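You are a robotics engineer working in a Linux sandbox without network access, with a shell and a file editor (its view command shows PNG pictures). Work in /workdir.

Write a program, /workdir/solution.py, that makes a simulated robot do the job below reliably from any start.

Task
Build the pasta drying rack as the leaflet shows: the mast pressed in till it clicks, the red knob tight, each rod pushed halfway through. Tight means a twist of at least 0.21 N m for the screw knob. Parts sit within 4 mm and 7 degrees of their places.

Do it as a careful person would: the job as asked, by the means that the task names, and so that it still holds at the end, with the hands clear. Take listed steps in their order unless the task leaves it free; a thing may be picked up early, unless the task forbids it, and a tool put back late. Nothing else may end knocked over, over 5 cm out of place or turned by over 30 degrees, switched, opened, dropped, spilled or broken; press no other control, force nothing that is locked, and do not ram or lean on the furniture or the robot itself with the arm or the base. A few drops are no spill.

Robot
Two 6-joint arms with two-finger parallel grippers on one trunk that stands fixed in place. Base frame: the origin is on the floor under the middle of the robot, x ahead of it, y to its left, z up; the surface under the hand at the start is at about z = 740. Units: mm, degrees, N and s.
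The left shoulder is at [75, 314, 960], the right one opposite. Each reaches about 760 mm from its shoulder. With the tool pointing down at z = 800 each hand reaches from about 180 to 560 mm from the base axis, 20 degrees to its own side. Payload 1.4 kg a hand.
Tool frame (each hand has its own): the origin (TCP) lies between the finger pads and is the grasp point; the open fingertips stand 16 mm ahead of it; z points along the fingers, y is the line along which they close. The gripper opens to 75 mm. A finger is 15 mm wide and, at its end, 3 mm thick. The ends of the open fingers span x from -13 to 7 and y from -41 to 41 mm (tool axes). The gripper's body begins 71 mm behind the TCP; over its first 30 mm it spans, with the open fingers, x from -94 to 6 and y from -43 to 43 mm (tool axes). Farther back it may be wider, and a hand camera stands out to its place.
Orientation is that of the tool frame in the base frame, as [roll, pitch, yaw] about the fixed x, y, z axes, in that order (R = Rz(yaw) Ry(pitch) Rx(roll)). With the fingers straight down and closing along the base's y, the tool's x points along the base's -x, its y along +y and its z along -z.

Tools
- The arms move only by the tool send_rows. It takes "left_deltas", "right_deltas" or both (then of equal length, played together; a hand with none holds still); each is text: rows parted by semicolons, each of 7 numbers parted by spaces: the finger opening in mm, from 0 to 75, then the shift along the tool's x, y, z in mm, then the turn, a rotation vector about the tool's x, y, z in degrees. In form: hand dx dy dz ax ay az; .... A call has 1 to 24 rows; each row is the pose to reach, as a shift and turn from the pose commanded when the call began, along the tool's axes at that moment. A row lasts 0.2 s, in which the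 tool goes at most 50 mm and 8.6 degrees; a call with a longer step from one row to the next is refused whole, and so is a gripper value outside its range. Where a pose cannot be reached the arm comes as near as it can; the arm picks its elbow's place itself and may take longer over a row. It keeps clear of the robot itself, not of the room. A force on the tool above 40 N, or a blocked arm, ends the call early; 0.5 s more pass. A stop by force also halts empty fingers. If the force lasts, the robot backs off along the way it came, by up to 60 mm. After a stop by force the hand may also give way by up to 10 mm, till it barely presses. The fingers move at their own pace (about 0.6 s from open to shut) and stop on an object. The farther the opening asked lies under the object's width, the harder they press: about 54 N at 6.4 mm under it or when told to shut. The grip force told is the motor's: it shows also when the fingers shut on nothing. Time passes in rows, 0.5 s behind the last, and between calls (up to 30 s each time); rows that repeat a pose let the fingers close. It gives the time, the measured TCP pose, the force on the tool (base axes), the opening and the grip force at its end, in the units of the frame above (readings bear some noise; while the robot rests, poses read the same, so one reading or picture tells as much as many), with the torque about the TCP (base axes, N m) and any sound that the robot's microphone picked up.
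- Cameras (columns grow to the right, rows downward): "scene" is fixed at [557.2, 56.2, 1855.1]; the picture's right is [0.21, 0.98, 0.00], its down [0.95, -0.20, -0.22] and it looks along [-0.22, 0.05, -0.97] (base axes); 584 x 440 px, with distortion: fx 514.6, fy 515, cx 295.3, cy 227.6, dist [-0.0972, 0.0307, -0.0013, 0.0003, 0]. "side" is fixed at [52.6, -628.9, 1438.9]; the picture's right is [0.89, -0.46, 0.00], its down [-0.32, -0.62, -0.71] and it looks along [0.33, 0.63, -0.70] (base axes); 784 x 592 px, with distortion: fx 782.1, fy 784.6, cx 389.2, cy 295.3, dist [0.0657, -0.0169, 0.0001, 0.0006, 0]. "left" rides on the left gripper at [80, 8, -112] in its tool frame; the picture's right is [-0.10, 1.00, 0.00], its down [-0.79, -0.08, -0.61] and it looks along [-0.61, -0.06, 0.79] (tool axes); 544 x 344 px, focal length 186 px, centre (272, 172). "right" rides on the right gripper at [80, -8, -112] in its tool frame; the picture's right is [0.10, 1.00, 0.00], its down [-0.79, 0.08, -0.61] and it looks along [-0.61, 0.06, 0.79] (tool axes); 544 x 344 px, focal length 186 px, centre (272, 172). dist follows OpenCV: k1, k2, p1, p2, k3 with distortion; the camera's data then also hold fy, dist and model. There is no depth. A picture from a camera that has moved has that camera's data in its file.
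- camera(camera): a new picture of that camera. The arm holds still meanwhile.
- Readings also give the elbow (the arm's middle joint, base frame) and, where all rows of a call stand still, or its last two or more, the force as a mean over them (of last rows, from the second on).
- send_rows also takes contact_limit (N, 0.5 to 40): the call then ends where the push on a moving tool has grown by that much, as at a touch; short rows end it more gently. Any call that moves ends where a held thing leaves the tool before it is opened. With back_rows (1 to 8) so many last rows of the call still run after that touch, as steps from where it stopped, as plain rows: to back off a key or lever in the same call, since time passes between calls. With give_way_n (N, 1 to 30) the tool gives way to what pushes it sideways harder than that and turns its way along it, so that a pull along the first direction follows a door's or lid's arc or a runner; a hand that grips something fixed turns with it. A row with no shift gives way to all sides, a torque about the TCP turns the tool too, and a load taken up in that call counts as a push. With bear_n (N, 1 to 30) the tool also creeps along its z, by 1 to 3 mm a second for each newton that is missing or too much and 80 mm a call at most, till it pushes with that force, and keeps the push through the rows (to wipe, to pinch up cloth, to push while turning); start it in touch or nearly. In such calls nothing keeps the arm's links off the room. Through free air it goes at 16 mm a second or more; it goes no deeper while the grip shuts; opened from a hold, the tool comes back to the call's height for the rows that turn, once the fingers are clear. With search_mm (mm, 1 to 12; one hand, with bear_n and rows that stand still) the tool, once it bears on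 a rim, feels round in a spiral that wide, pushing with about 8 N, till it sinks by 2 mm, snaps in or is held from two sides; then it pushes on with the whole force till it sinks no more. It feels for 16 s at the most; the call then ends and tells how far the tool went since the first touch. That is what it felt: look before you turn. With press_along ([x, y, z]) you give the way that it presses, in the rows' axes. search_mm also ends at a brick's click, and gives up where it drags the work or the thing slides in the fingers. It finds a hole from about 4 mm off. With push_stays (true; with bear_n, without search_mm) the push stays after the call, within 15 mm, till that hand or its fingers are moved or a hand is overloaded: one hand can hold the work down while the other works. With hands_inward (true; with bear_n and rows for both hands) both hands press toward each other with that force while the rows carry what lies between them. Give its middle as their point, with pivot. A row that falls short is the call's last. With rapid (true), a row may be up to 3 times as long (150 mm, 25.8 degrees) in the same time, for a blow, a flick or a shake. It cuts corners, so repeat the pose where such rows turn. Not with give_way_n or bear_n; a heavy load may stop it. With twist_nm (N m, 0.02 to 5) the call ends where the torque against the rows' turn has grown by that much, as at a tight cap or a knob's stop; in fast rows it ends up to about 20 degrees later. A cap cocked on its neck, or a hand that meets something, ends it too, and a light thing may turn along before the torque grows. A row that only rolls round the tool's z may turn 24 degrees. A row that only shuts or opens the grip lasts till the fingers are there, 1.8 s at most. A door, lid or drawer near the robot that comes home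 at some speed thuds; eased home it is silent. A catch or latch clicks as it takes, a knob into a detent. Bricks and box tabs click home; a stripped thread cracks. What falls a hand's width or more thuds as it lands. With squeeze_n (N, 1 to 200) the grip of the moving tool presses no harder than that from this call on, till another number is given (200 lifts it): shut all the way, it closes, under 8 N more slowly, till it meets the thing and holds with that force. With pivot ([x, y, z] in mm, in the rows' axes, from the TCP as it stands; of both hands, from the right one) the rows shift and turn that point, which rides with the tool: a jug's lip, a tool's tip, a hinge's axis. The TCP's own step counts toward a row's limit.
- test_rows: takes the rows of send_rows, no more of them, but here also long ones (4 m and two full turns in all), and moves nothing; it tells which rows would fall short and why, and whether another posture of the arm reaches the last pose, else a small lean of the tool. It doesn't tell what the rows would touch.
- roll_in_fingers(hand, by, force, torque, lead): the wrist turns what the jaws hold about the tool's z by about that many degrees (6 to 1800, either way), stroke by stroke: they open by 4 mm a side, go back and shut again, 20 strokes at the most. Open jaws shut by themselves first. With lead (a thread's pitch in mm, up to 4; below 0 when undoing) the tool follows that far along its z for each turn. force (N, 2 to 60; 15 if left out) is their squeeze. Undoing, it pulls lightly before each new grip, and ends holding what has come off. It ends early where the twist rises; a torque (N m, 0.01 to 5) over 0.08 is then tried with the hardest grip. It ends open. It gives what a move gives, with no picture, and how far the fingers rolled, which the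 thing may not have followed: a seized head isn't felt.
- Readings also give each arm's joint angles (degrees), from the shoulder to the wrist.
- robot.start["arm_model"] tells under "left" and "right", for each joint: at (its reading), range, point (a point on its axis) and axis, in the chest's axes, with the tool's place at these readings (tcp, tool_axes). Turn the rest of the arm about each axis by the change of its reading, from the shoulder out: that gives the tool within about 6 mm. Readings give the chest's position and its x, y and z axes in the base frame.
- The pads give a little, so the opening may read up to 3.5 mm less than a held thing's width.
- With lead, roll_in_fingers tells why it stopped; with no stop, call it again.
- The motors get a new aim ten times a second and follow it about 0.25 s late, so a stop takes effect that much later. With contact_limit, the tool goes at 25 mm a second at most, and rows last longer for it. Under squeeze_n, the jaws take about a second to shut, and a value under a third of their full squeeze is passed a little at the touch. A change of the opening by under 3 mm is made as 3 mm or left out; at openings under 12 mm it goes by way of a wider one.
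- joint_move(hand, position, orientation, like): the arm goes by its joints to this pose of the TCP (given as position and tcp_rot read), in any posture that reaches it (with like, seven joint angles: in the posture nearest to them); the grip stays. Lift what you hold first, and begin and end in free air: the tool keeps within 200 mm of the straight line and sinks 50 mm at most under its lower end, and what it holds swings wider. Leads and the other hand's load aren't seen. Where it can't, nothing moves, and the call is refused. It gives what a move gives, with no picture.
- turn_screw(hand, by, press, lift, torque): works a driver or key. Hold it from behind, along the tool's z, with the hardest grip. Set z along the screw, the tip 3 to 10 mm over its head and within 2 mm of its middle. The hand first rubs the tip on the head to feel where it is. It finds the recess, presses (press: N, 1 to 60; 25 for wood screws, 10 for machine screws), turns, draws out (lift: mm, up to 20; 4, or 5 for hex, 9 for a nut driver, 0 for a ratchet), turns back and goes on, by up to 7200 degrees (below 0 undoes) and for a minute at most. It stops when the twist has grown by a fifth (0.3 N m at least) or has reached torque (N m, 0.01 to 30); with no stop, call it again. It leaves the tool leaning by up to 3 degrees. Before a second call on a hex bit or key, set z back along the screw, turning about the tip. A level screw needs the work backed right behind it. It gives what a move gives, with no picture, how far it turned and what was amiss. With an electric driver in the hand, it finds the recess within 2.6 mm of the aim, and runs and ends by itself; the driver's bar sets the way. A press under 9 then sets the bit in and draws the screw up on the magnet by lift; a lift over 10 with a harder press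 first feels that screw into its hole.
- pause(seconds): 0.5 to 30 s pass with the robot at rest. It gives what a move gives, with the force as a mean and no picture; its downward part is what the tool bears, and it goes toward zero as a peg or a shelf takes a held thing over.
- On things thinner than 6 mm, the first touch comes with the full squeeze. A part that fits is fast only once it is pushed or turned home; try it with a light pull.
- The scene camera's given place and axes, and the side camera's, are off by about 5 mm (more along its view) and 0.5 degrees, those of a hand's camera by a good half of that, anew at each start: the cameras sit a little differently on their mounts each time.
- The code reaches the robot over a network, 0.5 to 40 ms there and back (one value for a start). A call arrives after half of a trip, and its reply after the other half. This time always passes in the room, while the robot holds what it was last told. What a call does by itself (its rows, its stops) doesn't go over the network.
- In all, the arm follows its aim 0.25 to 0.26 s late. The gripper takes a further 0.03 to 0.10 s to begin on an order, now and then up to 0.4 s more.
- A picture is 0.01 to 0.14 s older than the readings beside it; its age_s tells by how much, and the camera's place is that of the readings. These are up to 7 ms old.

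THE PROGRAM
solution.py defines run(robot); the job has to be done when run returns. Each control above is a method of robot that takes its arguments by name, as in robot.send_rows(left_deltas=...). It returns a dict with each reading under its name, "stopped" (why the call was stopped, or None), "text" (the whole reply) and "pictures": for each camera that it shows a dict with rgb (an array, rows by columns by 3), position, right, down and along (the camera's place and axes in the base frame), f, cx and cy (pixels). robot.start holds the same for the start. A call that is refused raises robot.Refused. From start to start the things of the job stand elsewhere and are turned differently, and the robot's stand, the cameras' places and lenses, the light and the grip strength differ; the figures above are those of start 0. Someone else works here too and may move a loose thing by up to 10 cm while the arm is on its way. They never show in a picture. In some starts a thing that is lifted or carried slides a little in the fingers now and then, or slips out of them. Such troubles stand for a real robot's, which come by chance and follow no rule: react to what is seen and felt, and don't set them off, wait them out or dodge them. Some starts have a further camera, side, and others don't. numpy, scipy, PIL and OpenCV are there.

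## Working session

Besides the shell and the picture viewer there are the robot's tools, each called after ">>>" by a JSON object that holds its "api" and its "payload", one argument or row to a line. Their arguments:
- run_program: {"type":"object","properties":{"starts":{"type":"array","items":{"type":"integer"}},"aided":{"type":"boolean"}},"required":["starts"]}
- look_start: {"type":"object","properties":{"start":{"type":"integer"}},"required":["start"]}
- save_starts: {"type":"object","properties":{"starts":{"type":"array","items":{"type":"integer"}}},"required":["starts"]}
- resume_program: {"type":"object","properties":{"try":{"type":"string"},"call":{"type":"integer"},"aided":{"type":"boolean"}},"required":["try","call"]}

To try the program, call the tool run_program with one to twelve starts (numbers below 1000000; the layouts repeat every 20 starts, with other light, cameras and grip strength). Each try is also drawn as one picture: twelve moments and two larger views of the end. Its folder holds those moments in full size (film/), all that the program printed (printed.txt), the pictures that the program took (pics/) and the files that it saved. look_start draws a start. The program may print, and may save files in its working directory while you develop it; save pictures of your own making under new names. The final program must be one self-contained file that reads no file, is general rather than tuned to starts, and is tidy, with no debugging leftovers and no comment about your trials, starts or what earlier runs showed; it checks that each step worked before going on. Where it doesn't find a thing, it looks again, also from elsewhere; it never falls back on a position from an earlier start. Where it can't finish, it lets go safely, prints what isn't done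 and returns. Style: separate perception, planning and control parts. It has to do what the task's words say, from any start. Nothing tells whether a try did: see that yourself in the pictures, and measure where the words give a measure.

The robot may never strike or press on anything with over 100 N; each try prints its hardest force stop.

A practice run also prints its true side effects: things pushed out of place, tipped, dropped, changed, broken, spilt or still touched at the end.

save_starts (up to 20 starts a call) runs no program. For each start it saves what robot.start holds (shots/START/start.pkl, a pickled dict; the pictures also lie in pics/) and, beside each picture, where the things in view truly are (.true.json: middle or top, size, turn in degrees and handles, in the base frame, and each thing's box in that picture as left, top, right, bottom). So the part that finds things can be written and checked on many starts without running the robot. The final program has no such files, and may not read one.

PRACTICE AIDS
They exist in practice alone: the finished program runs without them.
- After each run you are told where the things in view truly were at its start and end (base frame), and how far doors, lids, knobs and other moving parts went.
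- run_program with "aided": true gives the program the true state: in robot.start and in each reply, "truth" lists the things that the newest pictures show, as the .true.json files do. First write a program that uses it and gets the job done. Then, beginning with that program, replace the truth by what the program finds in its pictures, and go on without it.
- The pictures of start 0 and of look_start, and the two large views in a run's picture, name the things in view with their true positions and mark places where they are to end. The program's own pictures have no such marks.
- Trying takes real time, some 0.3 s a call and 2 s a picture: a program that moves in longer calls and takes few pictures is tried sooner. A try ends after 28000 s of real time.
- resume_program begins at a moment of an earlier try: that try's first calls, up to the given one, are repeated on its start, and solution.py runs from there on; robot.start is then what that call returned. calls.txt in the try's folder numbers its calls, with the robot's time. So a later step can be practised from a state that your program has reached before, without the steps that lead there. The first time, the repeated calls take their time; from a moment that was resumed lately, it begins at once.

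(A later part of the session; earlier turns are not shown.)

```bash
cd /workdir; wc -l src/*.py; cat sub.py; cat build.py
```

```text
   177 src/a_geometry.py
   161 src/b_parts.py
   193 src/c_arm.py
   431 src/d_vision.py
   181 src/e_finder.py
   166 src/f_room.py
   511 src/g_grasps.py
   249 src/h_control.py
   237 src/i_bench.py
   342 src/j_skills.py
   364 src/k_mating.py
   129 src/l_job.py
  3141 total
def sub(f,a,b,n=1):
    f='/workdir/'+(f if '/' in f or f.endswith('.py') else [x for x in __import__('glob').glob('src/%s_*.py'%f,root_dir='/workdir')][0])
    s=open(f).read(); assert a in s,(f,a); open(f,'w').write(s.replace(a,b,n))
def between(f,a,b,new):
    f='/workdir/'+(f if '/' in f or f.endswith('.py') else [x for x in __import__('glob').glob('src/%s_*.py'%f,root_dir='/workdir')][0])
    s=open(f).read(); i=s.index(a); k=s.index(b,i+1) if b else len(s); open(f,'w').write(s[:i]+new+s[k:])
"""build.py final | dev [experiment.py]"""
import glob,sys,re
def source(dev):
    lines=''.join(open(f).read() for f in sorted(glob.glob('/workdir/src/[a-y]_*.py'))).split('\n')
    if dev: return '\n'.join(l for l in lines if not l.endswith('# final only'))+open('/workdir/harness.py').read()
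    return '\n'.join(l.replace('  # final only','') for l in lines if not l.endswith(('# dev','# dev only')))
if __name__=='__main__':
    s=source(sys.argv[1]=='dev')
    if sys.argv[1]=='dev':
        s+=open(sys.argv[2]).read() if len(sys.argv)>2 else '\nmain=run\n'
        s+='\ndef run(robot): dev_run(robot, main)\n'
    compile(s,'solution.py','exec'); open('/workdir/solution.py','w').write(s); print(len(s.split('\n')),'lines')
```

```bash
cd /workdir; cat src/j_skills.py
```

```text
# =====================================================================================
# Control: moving about, looking round and handling parts
# =====================================================================================

SURVEY = ((340, 330, 10, -12), (360, 120, -50, 5), (450, 230, 15, 18), (270, 200, -80, -10), (300, 470, 20, -20),
          (260, 60, -20, -25), (480, 400, 0, 20), (450, 60, -20, 25))
GOOD_PLAN, PAD_GIVE = -24, 0.6
ELBOW_ROOM = Shape(MAT).add_solid(drum(150, both(50)))


class Worker:
    """The skills that all the steps share."""

    def __init__(self, robot):
        self.rig = Rig(robot)
        self.bench, self.estimator, self.arms = Bench(self.rig), self.rig.estimator, list(self.rig.arms.values())

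    def load(self, arm):
        return load_balls(arm.held, arm.held.offset) if arm.held else ()

    def go(self, arm, angles, opening=None, sweep=()):
        """Takes the arm to a posture by a clear path. The other arm makes way for that, and for the sweep of tool poses."""
        if np.isnan(angles).any():
            raise Setback("out of reach")
        opening, other = arm.opening if opening is None else opening, self.rig.other(arm)
        if opening < arm.opening and self.bench.room(arm).clearance(arm.hand.angles, opening) > TRANSIT_MARGIN:
            arm.set_opening(opening)
        widest, postures = max(arm.hand.opening, opening), np.vstack([angles, *map(arm.hand.angles_for, sweep)])
        postures, load = postures[~np.isnan(postures).any(1)], self.load(arm)
        gaps = [Room(arm.hand, bodies).clearance(postures, widest, load) for bodies in (arm_bodies(other.hand), [])]
        coming = [body for posture in postures for body in arm_bodies(arm.hand, posture, widest)]
        coming += [arm.held.at(arm.hand.pose_at(posture) @ arm.held.offset) for posture in postures if arm.held]
        if (gaps[0] < np.minimum(gaps[1], TRANSIT_MARGIN) - 0.5).any():
            self.park(other, coming)
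        if travel(angles, arm.hand.angles) < 15 and opening == arm.opening:
            return
        path = self.bench.room(arm).path(arm.hand.angles, angles, widest, load)
        if path is None:
            self.park(other, coming)
            path = self.bench.room(arm).path(arm.hand.angles, angles, widest, load)
        if path is None:
            arm.hand.barred.append(angles)
            raise Unplannable("no clear path")
        arm.opening = opening
        arm.follow(path[1:], 0.8 if arm.held else 1.0)

    def park(self, arm, coming=()):
        """Folds the arm up, clear of what is coming, where it hides least of the table from the scene camera."""
        if np.abs(arm.hand.angles - FOLDED)[1:4].max() < 6 and not coming:
            return
        room, outward = self.bench.room(arm), 1 if arm.side == "left" else -1
        spots = np.stack(np.meshgrid(*np.linspace(*self.bench.table, 16).T, TABLE_Z), -1).reshape(-1, 3)
        eye, options = self.rig.cameras["scene"].pose[:3, 3], []
        for swing in range(0, 91, 15):
            angles = FOLDED + (outward * swing, 0, 0, 0, 0, 0)
            if room.without([], coming).clearance(angles, arm.hand.opening, self.load(arm)) > TRANSIT_MARGIN + 3:
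                options.append((hidden(eye, spots, arm_bodies(arm.hand, angles), 15).sum() + swing / 40, swing, angles))
        for *_, angles in sorted(options)[:3]:
            path = room.path(arm.hand.angles, angles, arm.hand.opening, self.load(arm))
            if path is not None:
                arm.follow(path[1:])
                return
        raise Unplannable("no clear path to fold the arm")

    def withdraw(self, arm, distance=HOVER):
        """Draws the open hand straight away from what it has let go of."""
        pose = arm.hand.pose
        ways = unit([-pose[:3, 2], EZ, EZ - pose[:3, 2], -pose[:3, 2] * (1, 1, 0.1), -pose[:3, 2] - pose[:3, 0], -pose[:3, 0]])
        lines = np.array([[shift(*way * distance * share) @ pose for share in (0.2, 0.45, 0.7, 1)] for way in ways])
        angles = arm.hand.angles_for(lines)
        gaps = self.bench.room(arm).clearance(angles, arm.hand.opening, floor=False).reshape(lines.shape[:2])
        worths = np.minimum(gaps.min(1), 4) * 4 + np.minimum(gaps[:, -1], 14) + np.minimum(arm.hand.leeway(angles).min(1), 3) * 4
        arm.line(lines[(worths - 0.3 * np.arange(len(ways))).argmax(), -1], free=False)

    def look_round(self, first=False, thorough=True):
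        """Looks for the missing parts: with the scene camera, then, if thorough, with the hands' from more and more places."""
        bench, free = self.bench, [arm for arm in self.arms if thorough and not arm.held]
        for arm in self.arms:
            with contextlib.suppress(Unplannable):
                self.park(arm)
        picture = self.rig.picture("scene")
        if first:
            bench.map_table(picture)
        bench.observe(pictures=[picture])
        bench.search(picture, any_lie=not first)
        for arm in free:
            mirror = 1 if arm.side == "left" else -1
            for number, (x, y, azimuth, tilt) in enumerate(SURVEY):
                if not bench.missing and not (first and number < 3):
                    break
                angles = arm.hand.angles_for(shift(x, mirror * y, TABLE_Z + 170) @ tool_axes(mirror * azimuth, tilt))
                if arm.hand.leeway(angles) > 4 and bench.room(arm).clearance(angles, MAX_OPENING) > 20:
                    with contextlib.suppress(Unplannable):
                        self.go(arm, angles)
                    for edges in bench.observe(arm.side):
                        if edges.support()[1] > 100:
                            bench.review(edges)
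                            bench.search(edges.picture, any_lie=not first)
            with contextlib.suppress(Unplannable):
                self.park(arm)

    def survey(self):
        self.bench.map_table(self.rig.picture("scene", self.rig.robot.start["pictures"]["scene"]))
        if self.bench.table is None:
            raise Setback("the table doesn't show")
        self.look_round(first=True)

    def find(self, kind):
        """The lying parts of a kind, sought afresh if there are none."""
        if not self.bench.loose(kind):
            self.look_round()
        if not self.bench.loose(kind):
            raise Setback(f"the {kind} can't be found")
        return self.bench.loose(kind)

    def confirm(self, arm, part, distance=2.5, angle=3):
        """Looks at a lying part from close by. Tells whether it is still there; if not, seeks it round about."""
        before, middle = part.pose, part.middle
        self.bench.unsettle(part, distance, angle)
        picture = self.rig.picture(arm.side)
        if not sees(self.bench.observe(pictures=[picture], unsure=self.bench.with_riders(part)), part, least=6):
            self.bench.lose(part)
        if self.bench.astray:
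            self.bench.search(picture, (middle[:2] - 260, middle[:2] + 260), any_lie=True)
        miss = difference(part.pose @ shift(*part.shape.middle), before @ shift(*part.shape.middle))
        return part in self.bench.lies and np.linalg.norm(miss[:3]) < 10 and np.linalg.norm(miss[3:]) < 10

    def close_on(self, arm, part, plan):
        """Trims the hand to its grip on the part and shuts the fingers. They open again unless they meet the width planned."""
        hand, tool = arm.hand, part.pose @ plan.grip
        arm.trim(tool, (0, 0, 12), (1.2, 1.2, 0.8, 2, 2, 2), tries=3)
        note('at grip', difference(hand.pose, tool))  # dev
        if np.linalg.norm(difference(hand.pose, tool)[:3]) > 7:
            self.withdraw(arm)
            raise Setback(f"the fingers can't take hold of the {part.kind}")
        arm.set_opening(0)
        note('grip width', hand.opening, plan.width)  # dev
        surplus = hand.opening + PAD_GIVE - plan.width
        crosswise = part.kind == "spacer" and not self.bench.lies[part].usual and 1.1 < abs(surplus) < 3
        if crosswise:
            self.bench.lay(part, self.bench.lies[part], shift(*part.middle) @ rot_z(90) @ shift(*-part.middle) @ part.pose)
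        if crosswise or not -4.5 < surplus < 3:
            arm.set_opening(min(MAX_OPENING, max(open_width(plan.width), hand.opening + 12)))
            self.withdraw(arm)
            if part in self.bench.lies and not crosswise:
                self.bench.lose(part)
            raise Setback(f"the {part.kind} doesn't lie as it seemed to")

    def take(self, part, plan):
        """Grips a lying part as planned and lifts it."""
        arm = self.rig.arms[plan.side]
        note('take', part.kind, plan.side, plan.score, plan.grip[:3, 3], (part.pose @ plan.grip)[:3, 2])  # dev
        self.go(arm, arm.hand.angles_for(way_up(part.pose @ plan.grip)[-1]), open_width(plan.width), [part.pose @ plan.grip])
        if not self.confirm(arm, part):
            raise Setback(f"the {part.kind} has been moved")
        tool, above, _ = way_up(part.pose @ plan.grip)
        if self.bench.room(arm).clearance(arm.hand.angles_for(np.array([tool, above])), arm.opening, floor=False).min() < -2:
            raise Setback(f"the hand has no room at the {part.kind}")
        arm.line(above, 0.7)
        arm.line(shift(0, 0, 2) @ tool, 0.35)
        self.close_on(arm, part, plan)
        self.hold(arm, part)
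        arm.lifted = True
        arm.follow(arm.hand.angles_for(way_up(tool)[1:]), 0.5)
        self.inspect(arm)
        return arm

    def hold(self, arm, part):
        """From now on the part rides on the hand, squared and centred by the fingers."""
        arm.held, arm.width = part, arm.hand.opening
        self.bench.lies.pop(part, None)
        self.estimator.hand_over(part, arm.hand)
        self.estimator.loosen(part, (0.7, 4, 0.7, 3, 1, 3), arm.hand.pose)
        across = part.offset[:3, np.abs(part.offset[1, :3]).argmax()]
        if part.kind in ROUND and abs(part.offset[1, 2]) < 0.7:
            across = unit(EY - part.offset[:3, 2] * part.offset[1, 2])
        squared = turn(np.degrees(cross(across, EY) * np.sign(across[1]))) @ part.offset
        squared[1, 3] -= place(squared, part.shape.middle)[1]
        self.estimator.assume(part, arm.hand.pose @ squared, (99, 0.6, 99, 0.8, 99, 0.8), arm.hand, arm.hand.pose)

    def inspect(self, arm, *cameras):
        """Measures how the held part sits in the fingers, with the hand's camera and others. Gives the pictures' edges."""
        part = arm.held
        arm.check_hold()
        before = part.offset  # dev
        edges = self.bench.observe_held(part, [self.rig.picture(name) for name in (arm.side, *cameras)])
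        note('in hand', difference(part.offset, before), np.array([one.support(part) for one in edges]).ravel())  # dev
        return edges

    def let_go(self, arm, parent=None):
        """Opens the fingers; the part stays where it is."""
        arm.lifted = False
        arm.slacken()
        self.estimator.hand_over(arm.held, parent)
        arm.held = None
        arm.set_opening(open_width(arm.width))

    def delivery(self, arm, destination):
        """The plan for taking the held part to a destination with the grip as it is."""
        grip = Grips(inverse(arm.held.offset)[None], np.array([arm.width]), np.zeros(1))
        return best_delivery(self.bench.room(arm, other_arm=False), arm.held, grip, destination)

    def set_down(self, arm, places):
        """Puts the held part on the table, at one of the places."""
        part, plan = arm.held, self.delivery(arm, places)
        if not plan:
            raise Setback(f"no place for the {part.kind}")
        hover, lying = places.poses[plan.variant]
        note('set down', part.kind, plan.score, lying[:3, 3])  # dev
        self.go(arm, arm.hand.angles_for(hover @ plan.grip), sweep=[lying @ plan.grip])
        self.inspect(arm)
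        tool = lying @ inverse(part.offset)
        arm.line(shift(0, 0, 6) @ tool)
        arm.trim(shift(0, 0, 3) @ tool, part.offset[:3, 3], (6, 6, 1.5, 1.5, 1.5, 5), tries=2)
        arm.line(shift(0, 0, -1.5) @ tool, 0.15, free=False)
        self.let_go(arm)
        self.bench.lay(part, places.lie, shift(*(part.pose - lying)[:3, 3]) @ lying)
        self.withdraw(arm)
        self.confirm(arm, part)

    def drag(self, part, drag):
        """Draws a part along the table with the shut fingertips, and finds it again."""
        arm, above = self.rig.arms[drag.side], shift(0, 0, RISE)
        hook = inverse(part.pose) @ drag.tool
        note('drag', part.kind, drag.side, drag.score, drag.tool[:3, 3], drag.tool[:3, 2], drag.way, drag.force)  # dev
        for neighbour in drag.bumps:
            self.clear_away(neighbour, [*swept(part, shift(*drag.way) @ part.pose), Body("room", shift(*part.middle), shape=ELBOW_ROOM)])
        self.go(arm, arm.hand.angles_for(above @ drag.tool), 0, [drag.tool, shift(*drag.way) @ drag.tool])
        self.bench.observe(arm.side)
        if part not in self.bench.lies:
            raise Setback(f"the {part.kind} has been moved")
        tool = shift(*(part.pose @ hook - drag.tool)[:3, 3]) @ drag.tool
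        start, push = shift(0, 0, 2 * drag.force) @ tool, arm.pushing(-drag.force * EZ, (0, 0, 16))
        arm.line(start, 0.35)
        arm.trim(start, (0, 0, 16), (2.5, 2.5, 1.5, 4, 4, 4), tries=2)
        arm.line(tool, 0.2, push=push, free=False)
        arm.line(shift(*drag.way) @ tool, 0.25, push=push, free=False)
        arm.line(shift(*drag.way - 5 * unit(drag.way) + RISE * EZ) @ tool, free=False)
        self.bench.lay(part, self.bench.lies[part], shift(*drag.way) @ part.pose)
        self.bench.lose(part)
        self.look_round()

    def put_aside(self, arm, destination=None):
        """Lays the held part on the table, at best the steady way and where it can be gripped for the destination."""
        for lie, onward in itertools.product(table_lies(arm.held.kind), dict.fromkeys((destination, None))):
            places = staging(self.bench.rooms(), arm.held, lie, onward, self.bench.table)
            if places and self.delivery(arm, places):
                return self.set_down(arm, places)
        raise Setback(f"no place for the {arm.held.kind}")

    def move_for(self, part, destination=None, keep_clear=()):
        return best_move(self.bench.rooms(), part, self.bench.lies[part], destination, self.bench.table, keep_clear)

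    def clear_away(self, part, keep_clear):
        """Moves a lying part to a free place."""
        if part not in self.bench.lies:
            raise Setback(f"the {part.kind} has been moved")
        move = self.move_for(part, keep_clear=keep_clear)
        if not move:
            raise Unplannable(f"the {part.kind} is in the way")
        self.set_down(self.take(part, move.plan), move.places)

    def fetch(self, kind, destination):
        """Gets a part into a hand, by a grip that will do for the destination. A part that lies badly is first laid anew."""
        for arm in (arm for arm in self.arms if arm.held):
            if arm.held.kind == kind and self.delivery(arm, destination):
                return arm
            self.put_aside(arm, destination if arm.held.kind == kind else None)
        for moves in range(6):
            parts, rooms = self.find(kind), self.bench.rooms()
            plans = {part: best_plan(rooms, part, destination) for part in parts}
            parts.sort(key=lambda part: -plans[part].score if plans[part] else -3 * HOPELESS)
            part, plan = parts[0], plans[parts[0]]
            if plan and plan.score > GOOD_PLAN - 8 * moves:
                return self.take(part, plan)
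            detour = best_of(self.move_for(part, destination) for part in parts[:2])
            note('fetch', kind, plan and plan.score, detour and detour.score)  # dev
            loose = [one for one in self.bench.lies if one.kind != "foot"]
            if plan and (not detour or detour.score < plan.score + 4):
                return self.take(part, plan)
            if detour:
                self.set_down(self.take(detour.part, detour.plan), detour.places)
            elif neighbour := hindrance(rooms, part, loose):
                self.clear_away(neighbour, [Body("room", shift(*part.middle), shape=ELBOW_ROOM)])
            elif drag := best_drag(rooms, part, self.bench.table, loose):
                self.drag(part, drag)
            else:
                break
        raise Setback(f"the {kind} can't be gripped")

    def disengage(self, arm):
        """After a setback: notes whether the load is gone, opens empty fingers and gets away from what is near."""
        if arm.dropped:
            self.bench.lay(arm.held, table_lies(arm.held.kind)[0], arm.held.pose)
            self.bench.lose(arm.held)
            arm.held = None
        arm.slacken()
        if not arm.held and arm.opening < 10:
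            arm.set_opening(open_width(max(arm.hand.opening, 21)))
        if self.bench.room(arm).clearance(arm.hand.angles, arm.hand.opening, self.load(arm)) < 4:
            self.withdraw(arm)

    def recover(self, afresh):
        """Gets ready for another try at a step; afresh, with empty hands and a new look at everything."""
        for arm in self.arms:
            self.disengage(arm)
        if self.bench.astray or afresh:
            self.look_round()
        for arm in self.arms:
            if afresh and (part := arm.held):
                self.put_aside(arm)
                self.bench.lose(part)
                self.look_round()

    def stand_down(self):
        """Leaves the hands empty and clear, as far as that can be done."""
        for action, arm in itertools.product((self.disengage, self.put_aside, self.park), self.arms):
            with contextlib.suppress(Setback):
                if arm.held or action != self.put_aside:
                    action(arm)

    def watch(self, arm, joint, elsewhere=False):
        """Brings the other hand's camera to where it best shows the joint's two parts meet. Gives the cameras that watch."""
        watcher, lefts = self.rig.other(arm), np.linspace(joint.stop, joint.length, 4)
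        above = ["scene"] * int(joint.sideways)
        sweep = [body for left in lefts for body in arm_bodies(arm.hand, arm.hand.angles_for(joint.tool(left)), open_width(arm.width))]
        room = self.bench.room(watcher, also=sweep + [joint.part.at(joint.pose(left)) for left in lefts])
        postures = viewpoints(room, watcher.camera.offset, place(joint.pose(joint.depth), joint.nose), joint.way)
        costs = self.bench.foresee(arm, arm.hand.angles_for(joint.tool(joint.depth + 4)), joint, postures, [watcher.side, *above])
        note('doubts', np.sort(costs)[[0, len(costs) // 2, -1]] if len(costs) else None)  # dev
        ways = travel(postures, watcher.hand.angles)
        costs = costs * (1 + np.minimum(ways, 200) / 1500 + elsewhere * (ways < 40))
        for angles in postures[np.argsort(costs)[:4]]:
            path = self.bench.room(watcher).path(watcher.hand.angles, angles, watcher.hand.opening)
            if path is not None:
                if travel(angles, watcher.hand.angles) > 1:
                    watcher.follow(path[1:])
                return [watcher.side, *above]
        self.park(watcher)
        return above
```

```bash
cd /workdir; cat src/k_mating.py src/l_job.py
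```

```text
# =====================================================================================
# Control: putting parts together
# =====================================================================================

SEATED_SIGMA = np.array([0.3, 0.3, 0.5, 0.4, 0.4, 1.0])
FOOT_DRAG, FOOT_SPREAD = 7.0, 75.0
PITCH, FRESH_START = 1.25, 135
LEAST_TWIST, AIMED_TWIST, IDLE_TWIST = 0.21, 0.42, 0.05
PECKS = 1.6 * np.array([(0, 0), (0, 0), (0, 1), (0, -1), (0, 0), (1, 0), (-1, 0), (0, 2), (0, -2)])


class Fitter(Worker):
    """The skills that join parts."""

    def __init__(self, robot):
        super().__init__(robot)
        self.eyes, self.wound = [], 0.0

    def approach(self, arm, socket):
        """Takes the held part to the start of its way home, and has the other hand watch. Gives that way."""
        plan = self.delivery(arm, socket)
        if not plan:
            raise Setback(f"the {arm.held.kind} sits badly in the fingers")
        joint = Joint(arm.held, socket, plan)
        self.bench.jolt(0.7, 0.5)
        note('approach', arm.held.kind, arm.side, plan.score, 'stop', joint.stop, joint.tool(0)[:3, 3], joint.tool(0)[:3, 2])  # dev
        self.go(arm, arm.hand.angles_for(joint.tool(joint.length)), sweep=[joint.tool(joint.stop), joint.tool(joint.depth)])
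        self.eyes = self.watch(arm, joint)
        return joint

    def look(self, arm):
        """Measures the held part and the rack. Tells whether the pictures showed the part."""
        for _ in range(2):
            found = self.inspect(arm, *self.eyes)
            if self.bench.rack and sees(found, *self.bench.rack):
                return sees(found, arm.held)
            self.bench.jolt(2, 2)
        for foot in self.bench.loose("foot"):
            self.bench.lose(foot)
        raise Setback("the rack has been moved")

    def align(self, arm, joint):
        """Brings the part's nose to just before its hole, by looking and trimming in turn."""
        tolerances = np.array([0.5, 0.5, 1.5, 1, 1, 8 if joint.part.kind in ROUND else 1])
        for looks in range(5):
            seen = self.look(arm)
            note('  align', seen, joint.left - joint.depth, joint.miss, np.sqrt(np.diag(self.bench.doubt(joint))[:2]))  # dev
            near = joint.left < joint.depth + 7
            if near and seen and (np.abs(joint.miss) < tolerances * (1 + looks / 4)).all():
                return
            expected = near and seen and (np.abs(joint.miss) < 3 * tolerances).all()
            if not near:
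                lefts = np.linspace(min(joint.left, joint.length) - 4, joint.depth + 5, 4)
                arm.follow(arm.hand.angles_for(np.array([joint.tool(left) for left in lefts])), 0.35)
                if joint.left > joint.depth + 16:
                    raise Setback(f"the {joint.part.kind} is held up on its way")
            if arm.trim(joint.tool(joint.depth + 3.5), joint.tip, tolerances * (1 + looks / 6), joint.pose(0), 5) and expected:
                return

    def push_on(self, arm, joint, step, force, rest=1):
        """Aims a step farther along the way, with a push. Gives how far the part went."""
        before, push = joint.left, arm.pushing(joint.way * force, joint.tip)
        arm.line(joint.tool(max(before - step, joint.stop - 1.5)), 0.2, push=push, free=False, rest=rest)
        note('  push %.1f N' % force, 'left', joint.left, joint.miss, arm.lag)  # dev
        return before - joint.left

    def advance(self, arm, joint, strongest, till=0.0, stride=25):
        """Moves the part along its way, to the stop if nothing else is said. Tells whether it got there."""
        force, till = 0.0, max(till, joint.stop)
        while joint.left > till + 1.5:
            step = min(7 if joint.left > joint.depth - 4 else stride, joint.left - till + 1.5)
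            share = self.push_on(arm, joint, step, force) / step
            if (share < 0.3 and force >= strongest) or (joint.sideways and np.linalg.norm(joint.miss[3:5]) > 4.5):
                return False
            force = min(strongest, force + 1.5 * (share < 0.35) + 0.75 * (0.35 <= share < 0.65 and step > 12))
        return True

    def ease_back(self, arm, joint, left):
        arm.slacken()
        arm.line(joint.tool(left), 0.2, free=False)
        self.bench.jolt(0.7, 0.5)

    def enter(self, arm, joint):
        """Sets the held part's nose into its hole: by light pecks where the pictures show the hole, then round about."""
        axes = np.eye(2)
        for number, peck in enumerate(PECKS):
            if number and not peck.any():
                self.eyes = self.watch(arm, joint, elsewhere=True) if number > 1 else self.eyes
                axes = np.linalg.eigh(self.bench.doubt(joint)[:2, :2])[1]
            joint.aside = axes @ peck
            self.align(arm, joint)
            inside = self.advance(arm, joint, 1.5 if joint.sideways else 3, joint.depth - 9)
            joint.aside = np.zeros(2)
            inside &= np.linalg.norm(joint.miss[:2]) < 6
            if not inside and not joint.sideways:
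                self.look(arm)
                inside = joint.left < joint.depth - 2.5 and np.abs(joint.miss[:2]).max() < 1.6
            if inside:
                return
            note('  stuck at', joint.left - joint.depth, joint.miss)  # dev
            self.ease_back(arm, joint, joint.depth + 4)
        raise Setback(f"the {joint.part.kind} doesn't go in")

    @contextlib.contextmanager
    def backing_out(self, arm, joint):
        """After a setback, takes the part back out the way it came, if it is still held."""
        try:
            yield
        except Setback:
            if arm.held and not arm.dropped:
                arm.slacken()
                lefts = np.linspace(min(joint.left, joint.length - 1), joint.length, 12)[1:]
                arm.follow(arm.hand.angles_for(np.array([joint.tool(left) for left in lefts])), 0.2, free=False)
                self.bench.jolt(2, 2)
            raise

    def mount(self, kind, socket, drive):
        """Fetches a part, sets it into its hole and has it driven home and let go. Gives its joint."""
        arm = self.fetch(kind, socket)
        joint = self.approach(arm, socket)
        with self.backing_out(arm, joint):
            self.enter(arm, joint)
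            drive(arm, joint)
        return joint

    def release(self, arm, joint, sigma=SEATED_SIGMA, left=0.0):
        """Lets go of the part, which is taken to have so much of its way left, and makes sure that it hasn't fallen off."""
        part, bench = joint.part, self.bench
        self.let_go(arm, joint.base)
        self.estimator.restart(part, joint.pose(left), sigma, joint.base)
        with contextlib.suppress(Setback):
            self.withdraw(arm)
        found = bench.observe(arm.side, *self.eyes)
        note('released', part.kind, joint.left, joint.miss, np.array([one.support(part) for one in found]).ravel())  # dev
        if not sees(found, part):
            bench.lose(part)
            self.look_round(thorough=False)
            if part in bench.lies:
                raise Setback(f"the {part.kind} has fallen off")
            bench.astray.discard(part)
            self.estimator.restart(part, joint.pose(left), sigma, joint.base)

    def press(self, arm, joint):
        """Presses the mast in, harder and harder till it clicks, and lets go."""
        self.rig.heard = ""
        for force in (8, 14, 18, 22, 26, 30, 34):
            with contextlib.suppress(Setback):
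                self.push_on(arm, joint, 1, force, rest=3)
            if re.search("snap|click", self.rig.heard):
                return self.release(arm, joint, (0.2, 0.2, 0.5, 0.15, 0.15, 0.5))
            arm.check_hold()
        raise Setback("the mast doesn't click")

    def lower(self, arm, joint):
        """Takes a part down the mast as far as the hand has room, and lets go."""
        with contextlib.suppress(Slipped):
            if not self.advance(arm, joint, 4.5) and joint.left > joint.stop + 4:
                raise Setback(f"the {joint.part.kind} sticks on the mast")
        self.release(arm, joint)

    def start_thread(self, arm, joint):
        """Lets the held knob down to where its thread begins, gives it a first turn and lets go."""
        self.advance(arm, joint, 3)
        axis, tool, before = joint.pose(joint.left), joint.tool(joint.left), arm.hand.pose
        tools = np.array([axis @ rot_z(angle) @ inverse(axis) @ tool for angle in np.linspace(0, -FIRST_STROKE, 9)[1:]])
        angles = arm.hand.angles_for(tools)
        arm.follow(angles[np.minimum.accumulate(arm.hand.leeway(angles)) > 1], 0.6, arm.pushing(-2 * EZ, joint.tip), free=False)
        self.wound = difference(before, arm.hand.pose)[5]
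        self.look(arm)
        self.release(arm, joint, (0.3, 0.3, 1, 0.5, 0.5, 0), joint.left)

    def centre(self, arm, joint):
        """Pushes a rod on till the pictures show it halfway through, and lets go. Where it binds, it is eased back a little."""
        for _ in range(4):
            if self.advance(arm, joint, 2.25, 10, 20):
                break
            self.ease_back(arm, joint, min(joint.left + 6, joint.depth - 6))
            self.look(arm)
        else:
            raise Setback("the rod sticks in its hole")
        for looks in range(5):
            self.bench.jolt(0.7, 0.5)
            self.look(arm)
            note('  rod at', joint.left, joint.miss)  # dev
            if abs(joint.left) < 1.3 + looks / 5:
                break
            arm.line(joint.tool(0), 0.2, push=arm.pushing(joint.way * np.sign(joint.left) * looks / 3, joint.tip), free=False)
        self.release(arm, joint, (0.4, 0.4, 2, 0.8, 0.8, 0), joint.left)

    def recentre(self, joint):
        """Takes hold of a rod that is off its middle, and sets it right."""
        rod, plan = joint.part, best_regrip(self.bench.rooms(), joint)
        if not plan:
            raise Unplannable("the hands have no room at the rod")
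        note('regrip', plan.side, plan.score, (rod.pose @ plan.grip)[:3, 2:].T)  # dev
        arm = self.rig.arms[plan.side]
        self.go(arm, arm.hand.angles_for(rod.pose @ plan.grip @ shift(0, 0, -HOVER)), open_width(plan.width), [rod.pose @ plan.grip])
        self.bench.observe(arm.side)
        arm.line(rod.pose @ plan.grip, 0.35)
        self.close_on(arm, rod, plan)
        self.hold(arm, rod)
        self.eyes = ["scene"]
        try:
            self.centre(arm, joint)
        finally:
            if arm.held:
                self.let_go(arm, joint.base)

    def slide(self, foot, plan, goal):
        """Takes the standing mast and slides the rack till the foot is at the goal."""
        arm, bench = self.rig.arms[plan.side], self.bench
        self.go(arm, arm.hand.angles_for(foot.pose @ plan.grip @ shift(0, 0, -HOVER)), open_width(plan.width),
                [foot.pose @ plan.grip, goal @ plan.grip])
        if not self.confirm(arm, foot):
            raise Setback("the rack has been moved")
        arm.line(foot.pose @ plan.grip)
        self.close_on(arm, foot, plan)
        grip, drag = inverse(foot.pose) @ arm.hand.pose, FOOT_DRAG
        for _ in range(16):
            miss = difference(goal, foot.pose)
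            flow = np.r_[miss[:2], np.radians(miss[5]) * FOOT_SPREAD]
            length, before = np.linalg.norm(flow), foot.pose
            note('  slide', miss, drag)  # dev
            if length < 7:
                break
            flow *= drag / length
            push = arm.pushing((*flow[:2], 0), inverse(grip)[:3, 3], EZ * flow[2] * FOOT_SPREAD / 1000)
            target = blend(foot.pose, goal, min(1, 45 / length))
            arm.line(target @ grip, 0.2, push=push, free=False)
            bench.lay(foot, bench.lies[foot], arm.hand.pose @ inverse(grip))
            short = difference(target, foot.pose)
            drag = np.clip(drag + 0.25 * np.r_[short[:2], np.radians(short[5]) * FOOT_SPREAD] @ flow / drag, 0, 16)
        arm.slacken()
        bench.lay(foot, bench.lies[foot], arm.hand.pose @ inverse(grip))
        arm.set_opening(open_width(plan.width))
        self.withdraw(arm)
        self.confirm(arm, foot)


class Winder:
    """Screws the knob down and up, stroke by stroke. The fitter keeps count of the degrees since the thread's start."""

    def __init__(self, fitter, foot, knob):
        self.fitter, self.bench, self.foot, self.knob, self.strokes = fitter, fitter.bench, foot, knob, 0
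        self.stroke = best_stroke(self.bench.rooms(), knob)
        if not self.stroke:
            raise Setback("the knob is out of reach")
        note('stroke', self.stroke.side, self.stroke.score, self.stroke.tilt, self.stroke.azimuths[[0, -1]])  # dev
        self.arm = fitter.rig.arms[self.stroke.side]

    @property
    def gap(self):
        return self.knob.offset[2, 3] - SEATS[-1]

    def reach(self):
        """Sets the open fingers round the knob."""
        arm, middle = self.arm, len(self.stroke.azimuths) // 2
        self.fitter.park(self.fitter.rig.other(arm))
        self.fitter.go(arm, arm.hand.angles_for(self.stroke.tools(self.knob)[middle] @ shift(0, 0, -30)), open_width(32))
        self.bench.observe(arm.side)
        arm.line(self.stroke.tools(self.knob)[middle])

    def let_go(self):
        self.arm.slacken()
        self.arm.set_opening(open_width(32))

    def look(self):
        """Measures the gap under the knob, and how far the rack has turned along."""
        self.let_go()
        before = self.foot.pose
        self.bench.unsettle(self.foot, 1, 1.5)
        self.bench.observe(self.arm.side)
        self.fitter.wound += difference(self.foot.pose, before)[5]
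        note('  gap', self.gap, 'wound', self.fitter.wound, spy(self))  # dev

    @contextlib.contextmanager
    def gripping(self, azimuths):
        """Takes the open fingers round to the first azimuth and shuts them. Gives the postures for the others, and counts the turn."""
        arm, knob, stroke = self.arm, self.knob, self.stroke
        self.strokes += 1
        if self.strokes % 3 == 0:
            self.look()
        arm.slacken()
        arm.opening = open_width(32)
        now = azimuths[0] + wrapped(heading(arm.hand.pose[:3, 2]) - azimuths[0])
        arm.follow(arm.hand.angles_for(stroke.tools(knob, np.linspace(now, azimuths[0], 14)[1:])), 1.1)
        tools = stroke.tools(knob, azimuths)
        arm.trim(tools[0], (0, 0, 8), (2, 2, 1.5, 3, 3, 3), tries=2)
        arm.set_opening(0)
        if not 27 < arm.hand.opening < 35:
            arm.set_opening(MAX_OPENING)
            raise Setback("the fingers missed the knob")
        before = arm.hand.pose
        try:
            yield arm.hand.angles_for(tools[1:])
        finally:
            turned = difference(before, arm.hand.pose)[5]
            self.fitter.wound += turned
            knob.offset = shift(0, 0, -PITCH * turned / 360) @ knob.offset
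            self.fitter.estimator.loosen(knob, (0, 0, 0.25, 0, 0, 0))

    def turn_briskly(self, azimuths):
        """One stroke in one go. Tells whether it went through without much of a twist."""
        with contextlib.suppress(Stopped), self.gripping(azimuths) as postures:
            self.arm.follow(postures, 1.1, free=False, twist_nm=0.3)
            return True
        self.look()
        return False

    def turn_slowly(self, way, span):
        """One stroke in steps, where the arm feels the twist best, up to the twist aimed at; way -1 undoes. Gives the twists."""
        azimuths, twists = self.stroke.azimuths, [0.0]
        middle = np.clip(bearing(self.arm.side, self.knob.middle), azimuths[-1] + 20, azimuths[0] - 20)
        with self.gripping(azimuths[np.abs(azimuths - middle) < span / 2 + 2][::way]) as postures:
            for angles in postures:
                self.arm.follow([angles], 0.4, free=False, rest=2)
                twists.append(way * self.fitter.rig.readings[self.arm.side + "_torque"][2] - IDLE_TWIST)
                if np.mean(twists[-2:]) > AIMED_TWIST:
                    break
        note('  twists', way, np.array(twists))  # dev
        return twists

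    def screw_down(self):
        """Turns the knob till the twist aimed at is felt, or till an ample twist rises no more."""
        free, ample = True, 0
        for _ in range(70):
            if self.gap > 0.45 and (free or self.gap > 1.2):
                free = self.turn_briskly(self.stroke.azimuths)
                continue
            twist = np.mean(self.turn_slowly(1, 56)[-2:])
            ample += twist > 1.4 * LEAST_TWIST
            if twist > AIMED_TWIST or ample > 1:
                return
        raise Setback("the knob doesn't come to its seat")

    def unscrew(self):
        """Undoes the knob past the start of its thread, so that it will take hold an eighth of a turn from where it did."""
        for _ in range(70):
            steps = round((self.fitter.wound + FRESH_START) / 4)
            if steps < 2:
                break
            self.turn_briskly(self.stroke.azimuths[::-1][:steps + 1])
        note('  unscrewed', self.fitter.wound, spy(self))  # dev
        self.fitter.wound = 0.0

    def tighten(self):
        """Draws the knob tight and tries it backwards; if it has only met a stop and comes loose, it is screwed on afresh.

        Gives the twist that it held against.
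        """
        self.reach()
        for failures in range(6):
            if failures and failures % 2 == 0:
                self.unscrew()
            self.screw_down()
            held = max(self.turn_slowly(-1, 8))
            if held > LEAST_TWIST:
                break
        self.screw_down()
        self.let_go()
        self.fitter.withdraw(self.arm)
        return held


# =====================================================================================
# The job
# =====================================================================================

TRIES, ROD_TOLERANCES = 6, (2.9, 2.9, 3.2, 3.5, 3.8)


class Job:
    """The steps of the leaflet."""

    def __init__(self, robot):
        self.fitter = Fitter(robot)
        self.bench, self.foot, self.mast, self.stack, self.rods, self.lengthwise = self.fitter.bench, None, None, [], [], 0

    def steps(self):
        """Each step's name, and what does it."""
        yield "find the parts", self.fitter.survey
        yield "make room for the rack", self.make_room
        yield "press the mast in", self.raise_mast
        yield "set the rack within reach", self.place_rack
        for level, kind in enumerate(STACK[:-1]):
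            yield f"put the {kind} on", functools.partial(self.stack_up, level)
        yield "set the knob on", self.set_knob
        yield "tighten the knob", self.tighten_knob
        for level, number in itertools.product((0, 2, 4), (0, 1)):
            yield f"push rod {number + 1} through the {STACK[level]}", functools.partial(self.thread_rod, level, number)
        yield "see that the rods are halfway through", self.check_rods

    def attempt(self, name, step):
        """Tells whether the step was done within some tries."""
        for failures in range(TRIES):
            try:
                if failures or self.bench.astray:
                    self.fitter.recover(afresh=failures > 0 and failures % 2 == 0)
                step()
                return True
            except Exception as trouble:
                print(f"Setback at '{name}': {trouble}")  # final only
                note(f"SETBACK at '{name}': {trouble}", '' if isinstance(trouble, Setback) else traceback.format_exc(), [f.name for f in traceback.extract_tb(trouble.__traceback__)])  # dev only
        return False

    def do(self):
        steps = list(self.steps())
        del steps[:getattr(self, 'done', 0)]  # dev
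        while steps and self.attempt(*steps[0]):
            self.done = getattr(self, 'done', 0) + 1; note('DONE', steps[0][0]); save_state(self, 'step%02d' % self.done)  # dev
            steps.pop(0)
        self.fitter.stand_down()
        print("Not done: " + "; ".join(name for name, _ in steps) if steps else "The rack is built.")

    def make_room(self):
        """Lays the parts elsewhere that the rack would keep the hands from."""
        foot = self.fitter.find("foot")[0]
        racks = [Body("rack", goal, shape=BUILT_RACK) for goal in work_places(foot, self.bench.table, [], self.bench.fittings)[:1]]
        for part in [part for part in self.bench.lies if part.kind in STACK]:
            rooms = self.bench.rooms()
            if graspability(rooms, part, [foot], racks) < min(graspability(rooms, part) - 8, GOOD_PLAN):
                with contextlib.suppress(Unplannable):
                    self.fitter.clear_away(part, racks)

    def raise_mast(self):
        self.foot = self.fitter.find("foot")[0]
        self.mast = self.fitter.mount("mast", into_foot(self.foot), self.fitter.press).part

    def place_rack(self):
        fitter, bench = self.fitter, self.bench
        loose = [part for part in bench.lies if part is not self.foot]
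        for goal in work_places(self.foot, bench.table, loose, bench.fittings)[:12]:
            sweep, rooms = swept(self.foot, goal), bench.rooms()
            blocking = in_the_way(sweep, loose)
            plan = best_slide([room.without(blocking) for room in rooms], self.bench.rack, goal)
            note('goal', goal[:2, 3], heading(goal[:3, 0]), 'from', self.foot.middle, heading(self.foot.pose[:3, 0]), [b.kind for b in blocking], plan and (plan.score, plan.side))  # dev
            if plan and all(graspability(rooms, part) > HOPELESS for part in blocking):
                for part in blocking:
                    fitter.clear_away(part, sweep)
                fitter.slide(self.foot, plan, goal)
                break
        self.lengthwise = 90 * (abs(self.mast.pose[1, 1]) > abs(self.mast.pose[1, 0]))

    def seat(self, level):
        kind = STACK[level]
        yaws = range(0, 360, 15 if kind in ROUND else 90)
        if kind in BLOCK_LENGTH:
            yaws = self.lengthwise + 90 * (kind == "medium block") + np.array([0, 180])
        return onto_mast(self.mast, level, yaws, self.bench.rack)

    def stack_up(self, level):
        self.stack.append(self.fitter.mount(STACK[level], self.seat(level), self.fitter.lower).part)

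    def set_knob(self):
        self.stack.append(self.fitter.mount("knob", self.seat(len(STACK) - 1), self.fitter.start_thread).part)

    def tighten_knob(self):
        winder = Winder(self.fitter, self.foot, self.stack[-1])
        held = winder.tighten()
        self.bench.unsettle(self.foot, 2, 3)
        for part in self.stack:
            self.fitter.estimator.loosen(part, (0.2, 0.2, 0.2, 0, 0, 1.5))
        self.bench.observe(winder.arm.side, "scene")
        if held <= LEAST_TWIST:
            raise Setback("the knob doesn't hold")
        print(f"The knob holds against a twist of {held:.2f} N m.")

    def thread_rod(self, level, number):
        """Of a block's two holes, the one farther from the rods' side comes first."""
        block = self.stack[level]
        ends = sorted((1, -1), key=lambda end: -np.linalg.norm(rod_hole(block, end)[:3, 3] - SHOULDERS["right"][:3, 3]))
        self.rods.append(self.fitter.mount("rod", through_block(block, ends[number], self.bench.rack), self.fitter.centre))

    def check_rods(self):
        """Measures all the rods from above, with the hands clear, and sets right any that is off its middle."""
        for tolerance in ROD_TOLERANCES:
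            for joint in self.rods:
                self.fitter.estimator.loosen(joint.part, (0, 0, 2.5, 0, 0, 0))
            self.bench.jolt(1, 1)
            self.fitter.look_round(thorough=False)
            worst = max(self.rods, key=lambda joint: abs(joint.left))
            note('rods', np.array([joint.left for joint in self.rods]))  # dev
            if abs(worst.left) < tolerance:
                return
            with contextlib.suppress(Unplannable):
                self.fitter.recentre(worst)
        raise Setback("a rod is off its middle")


def run(robot):
    Job(robot).do()
```

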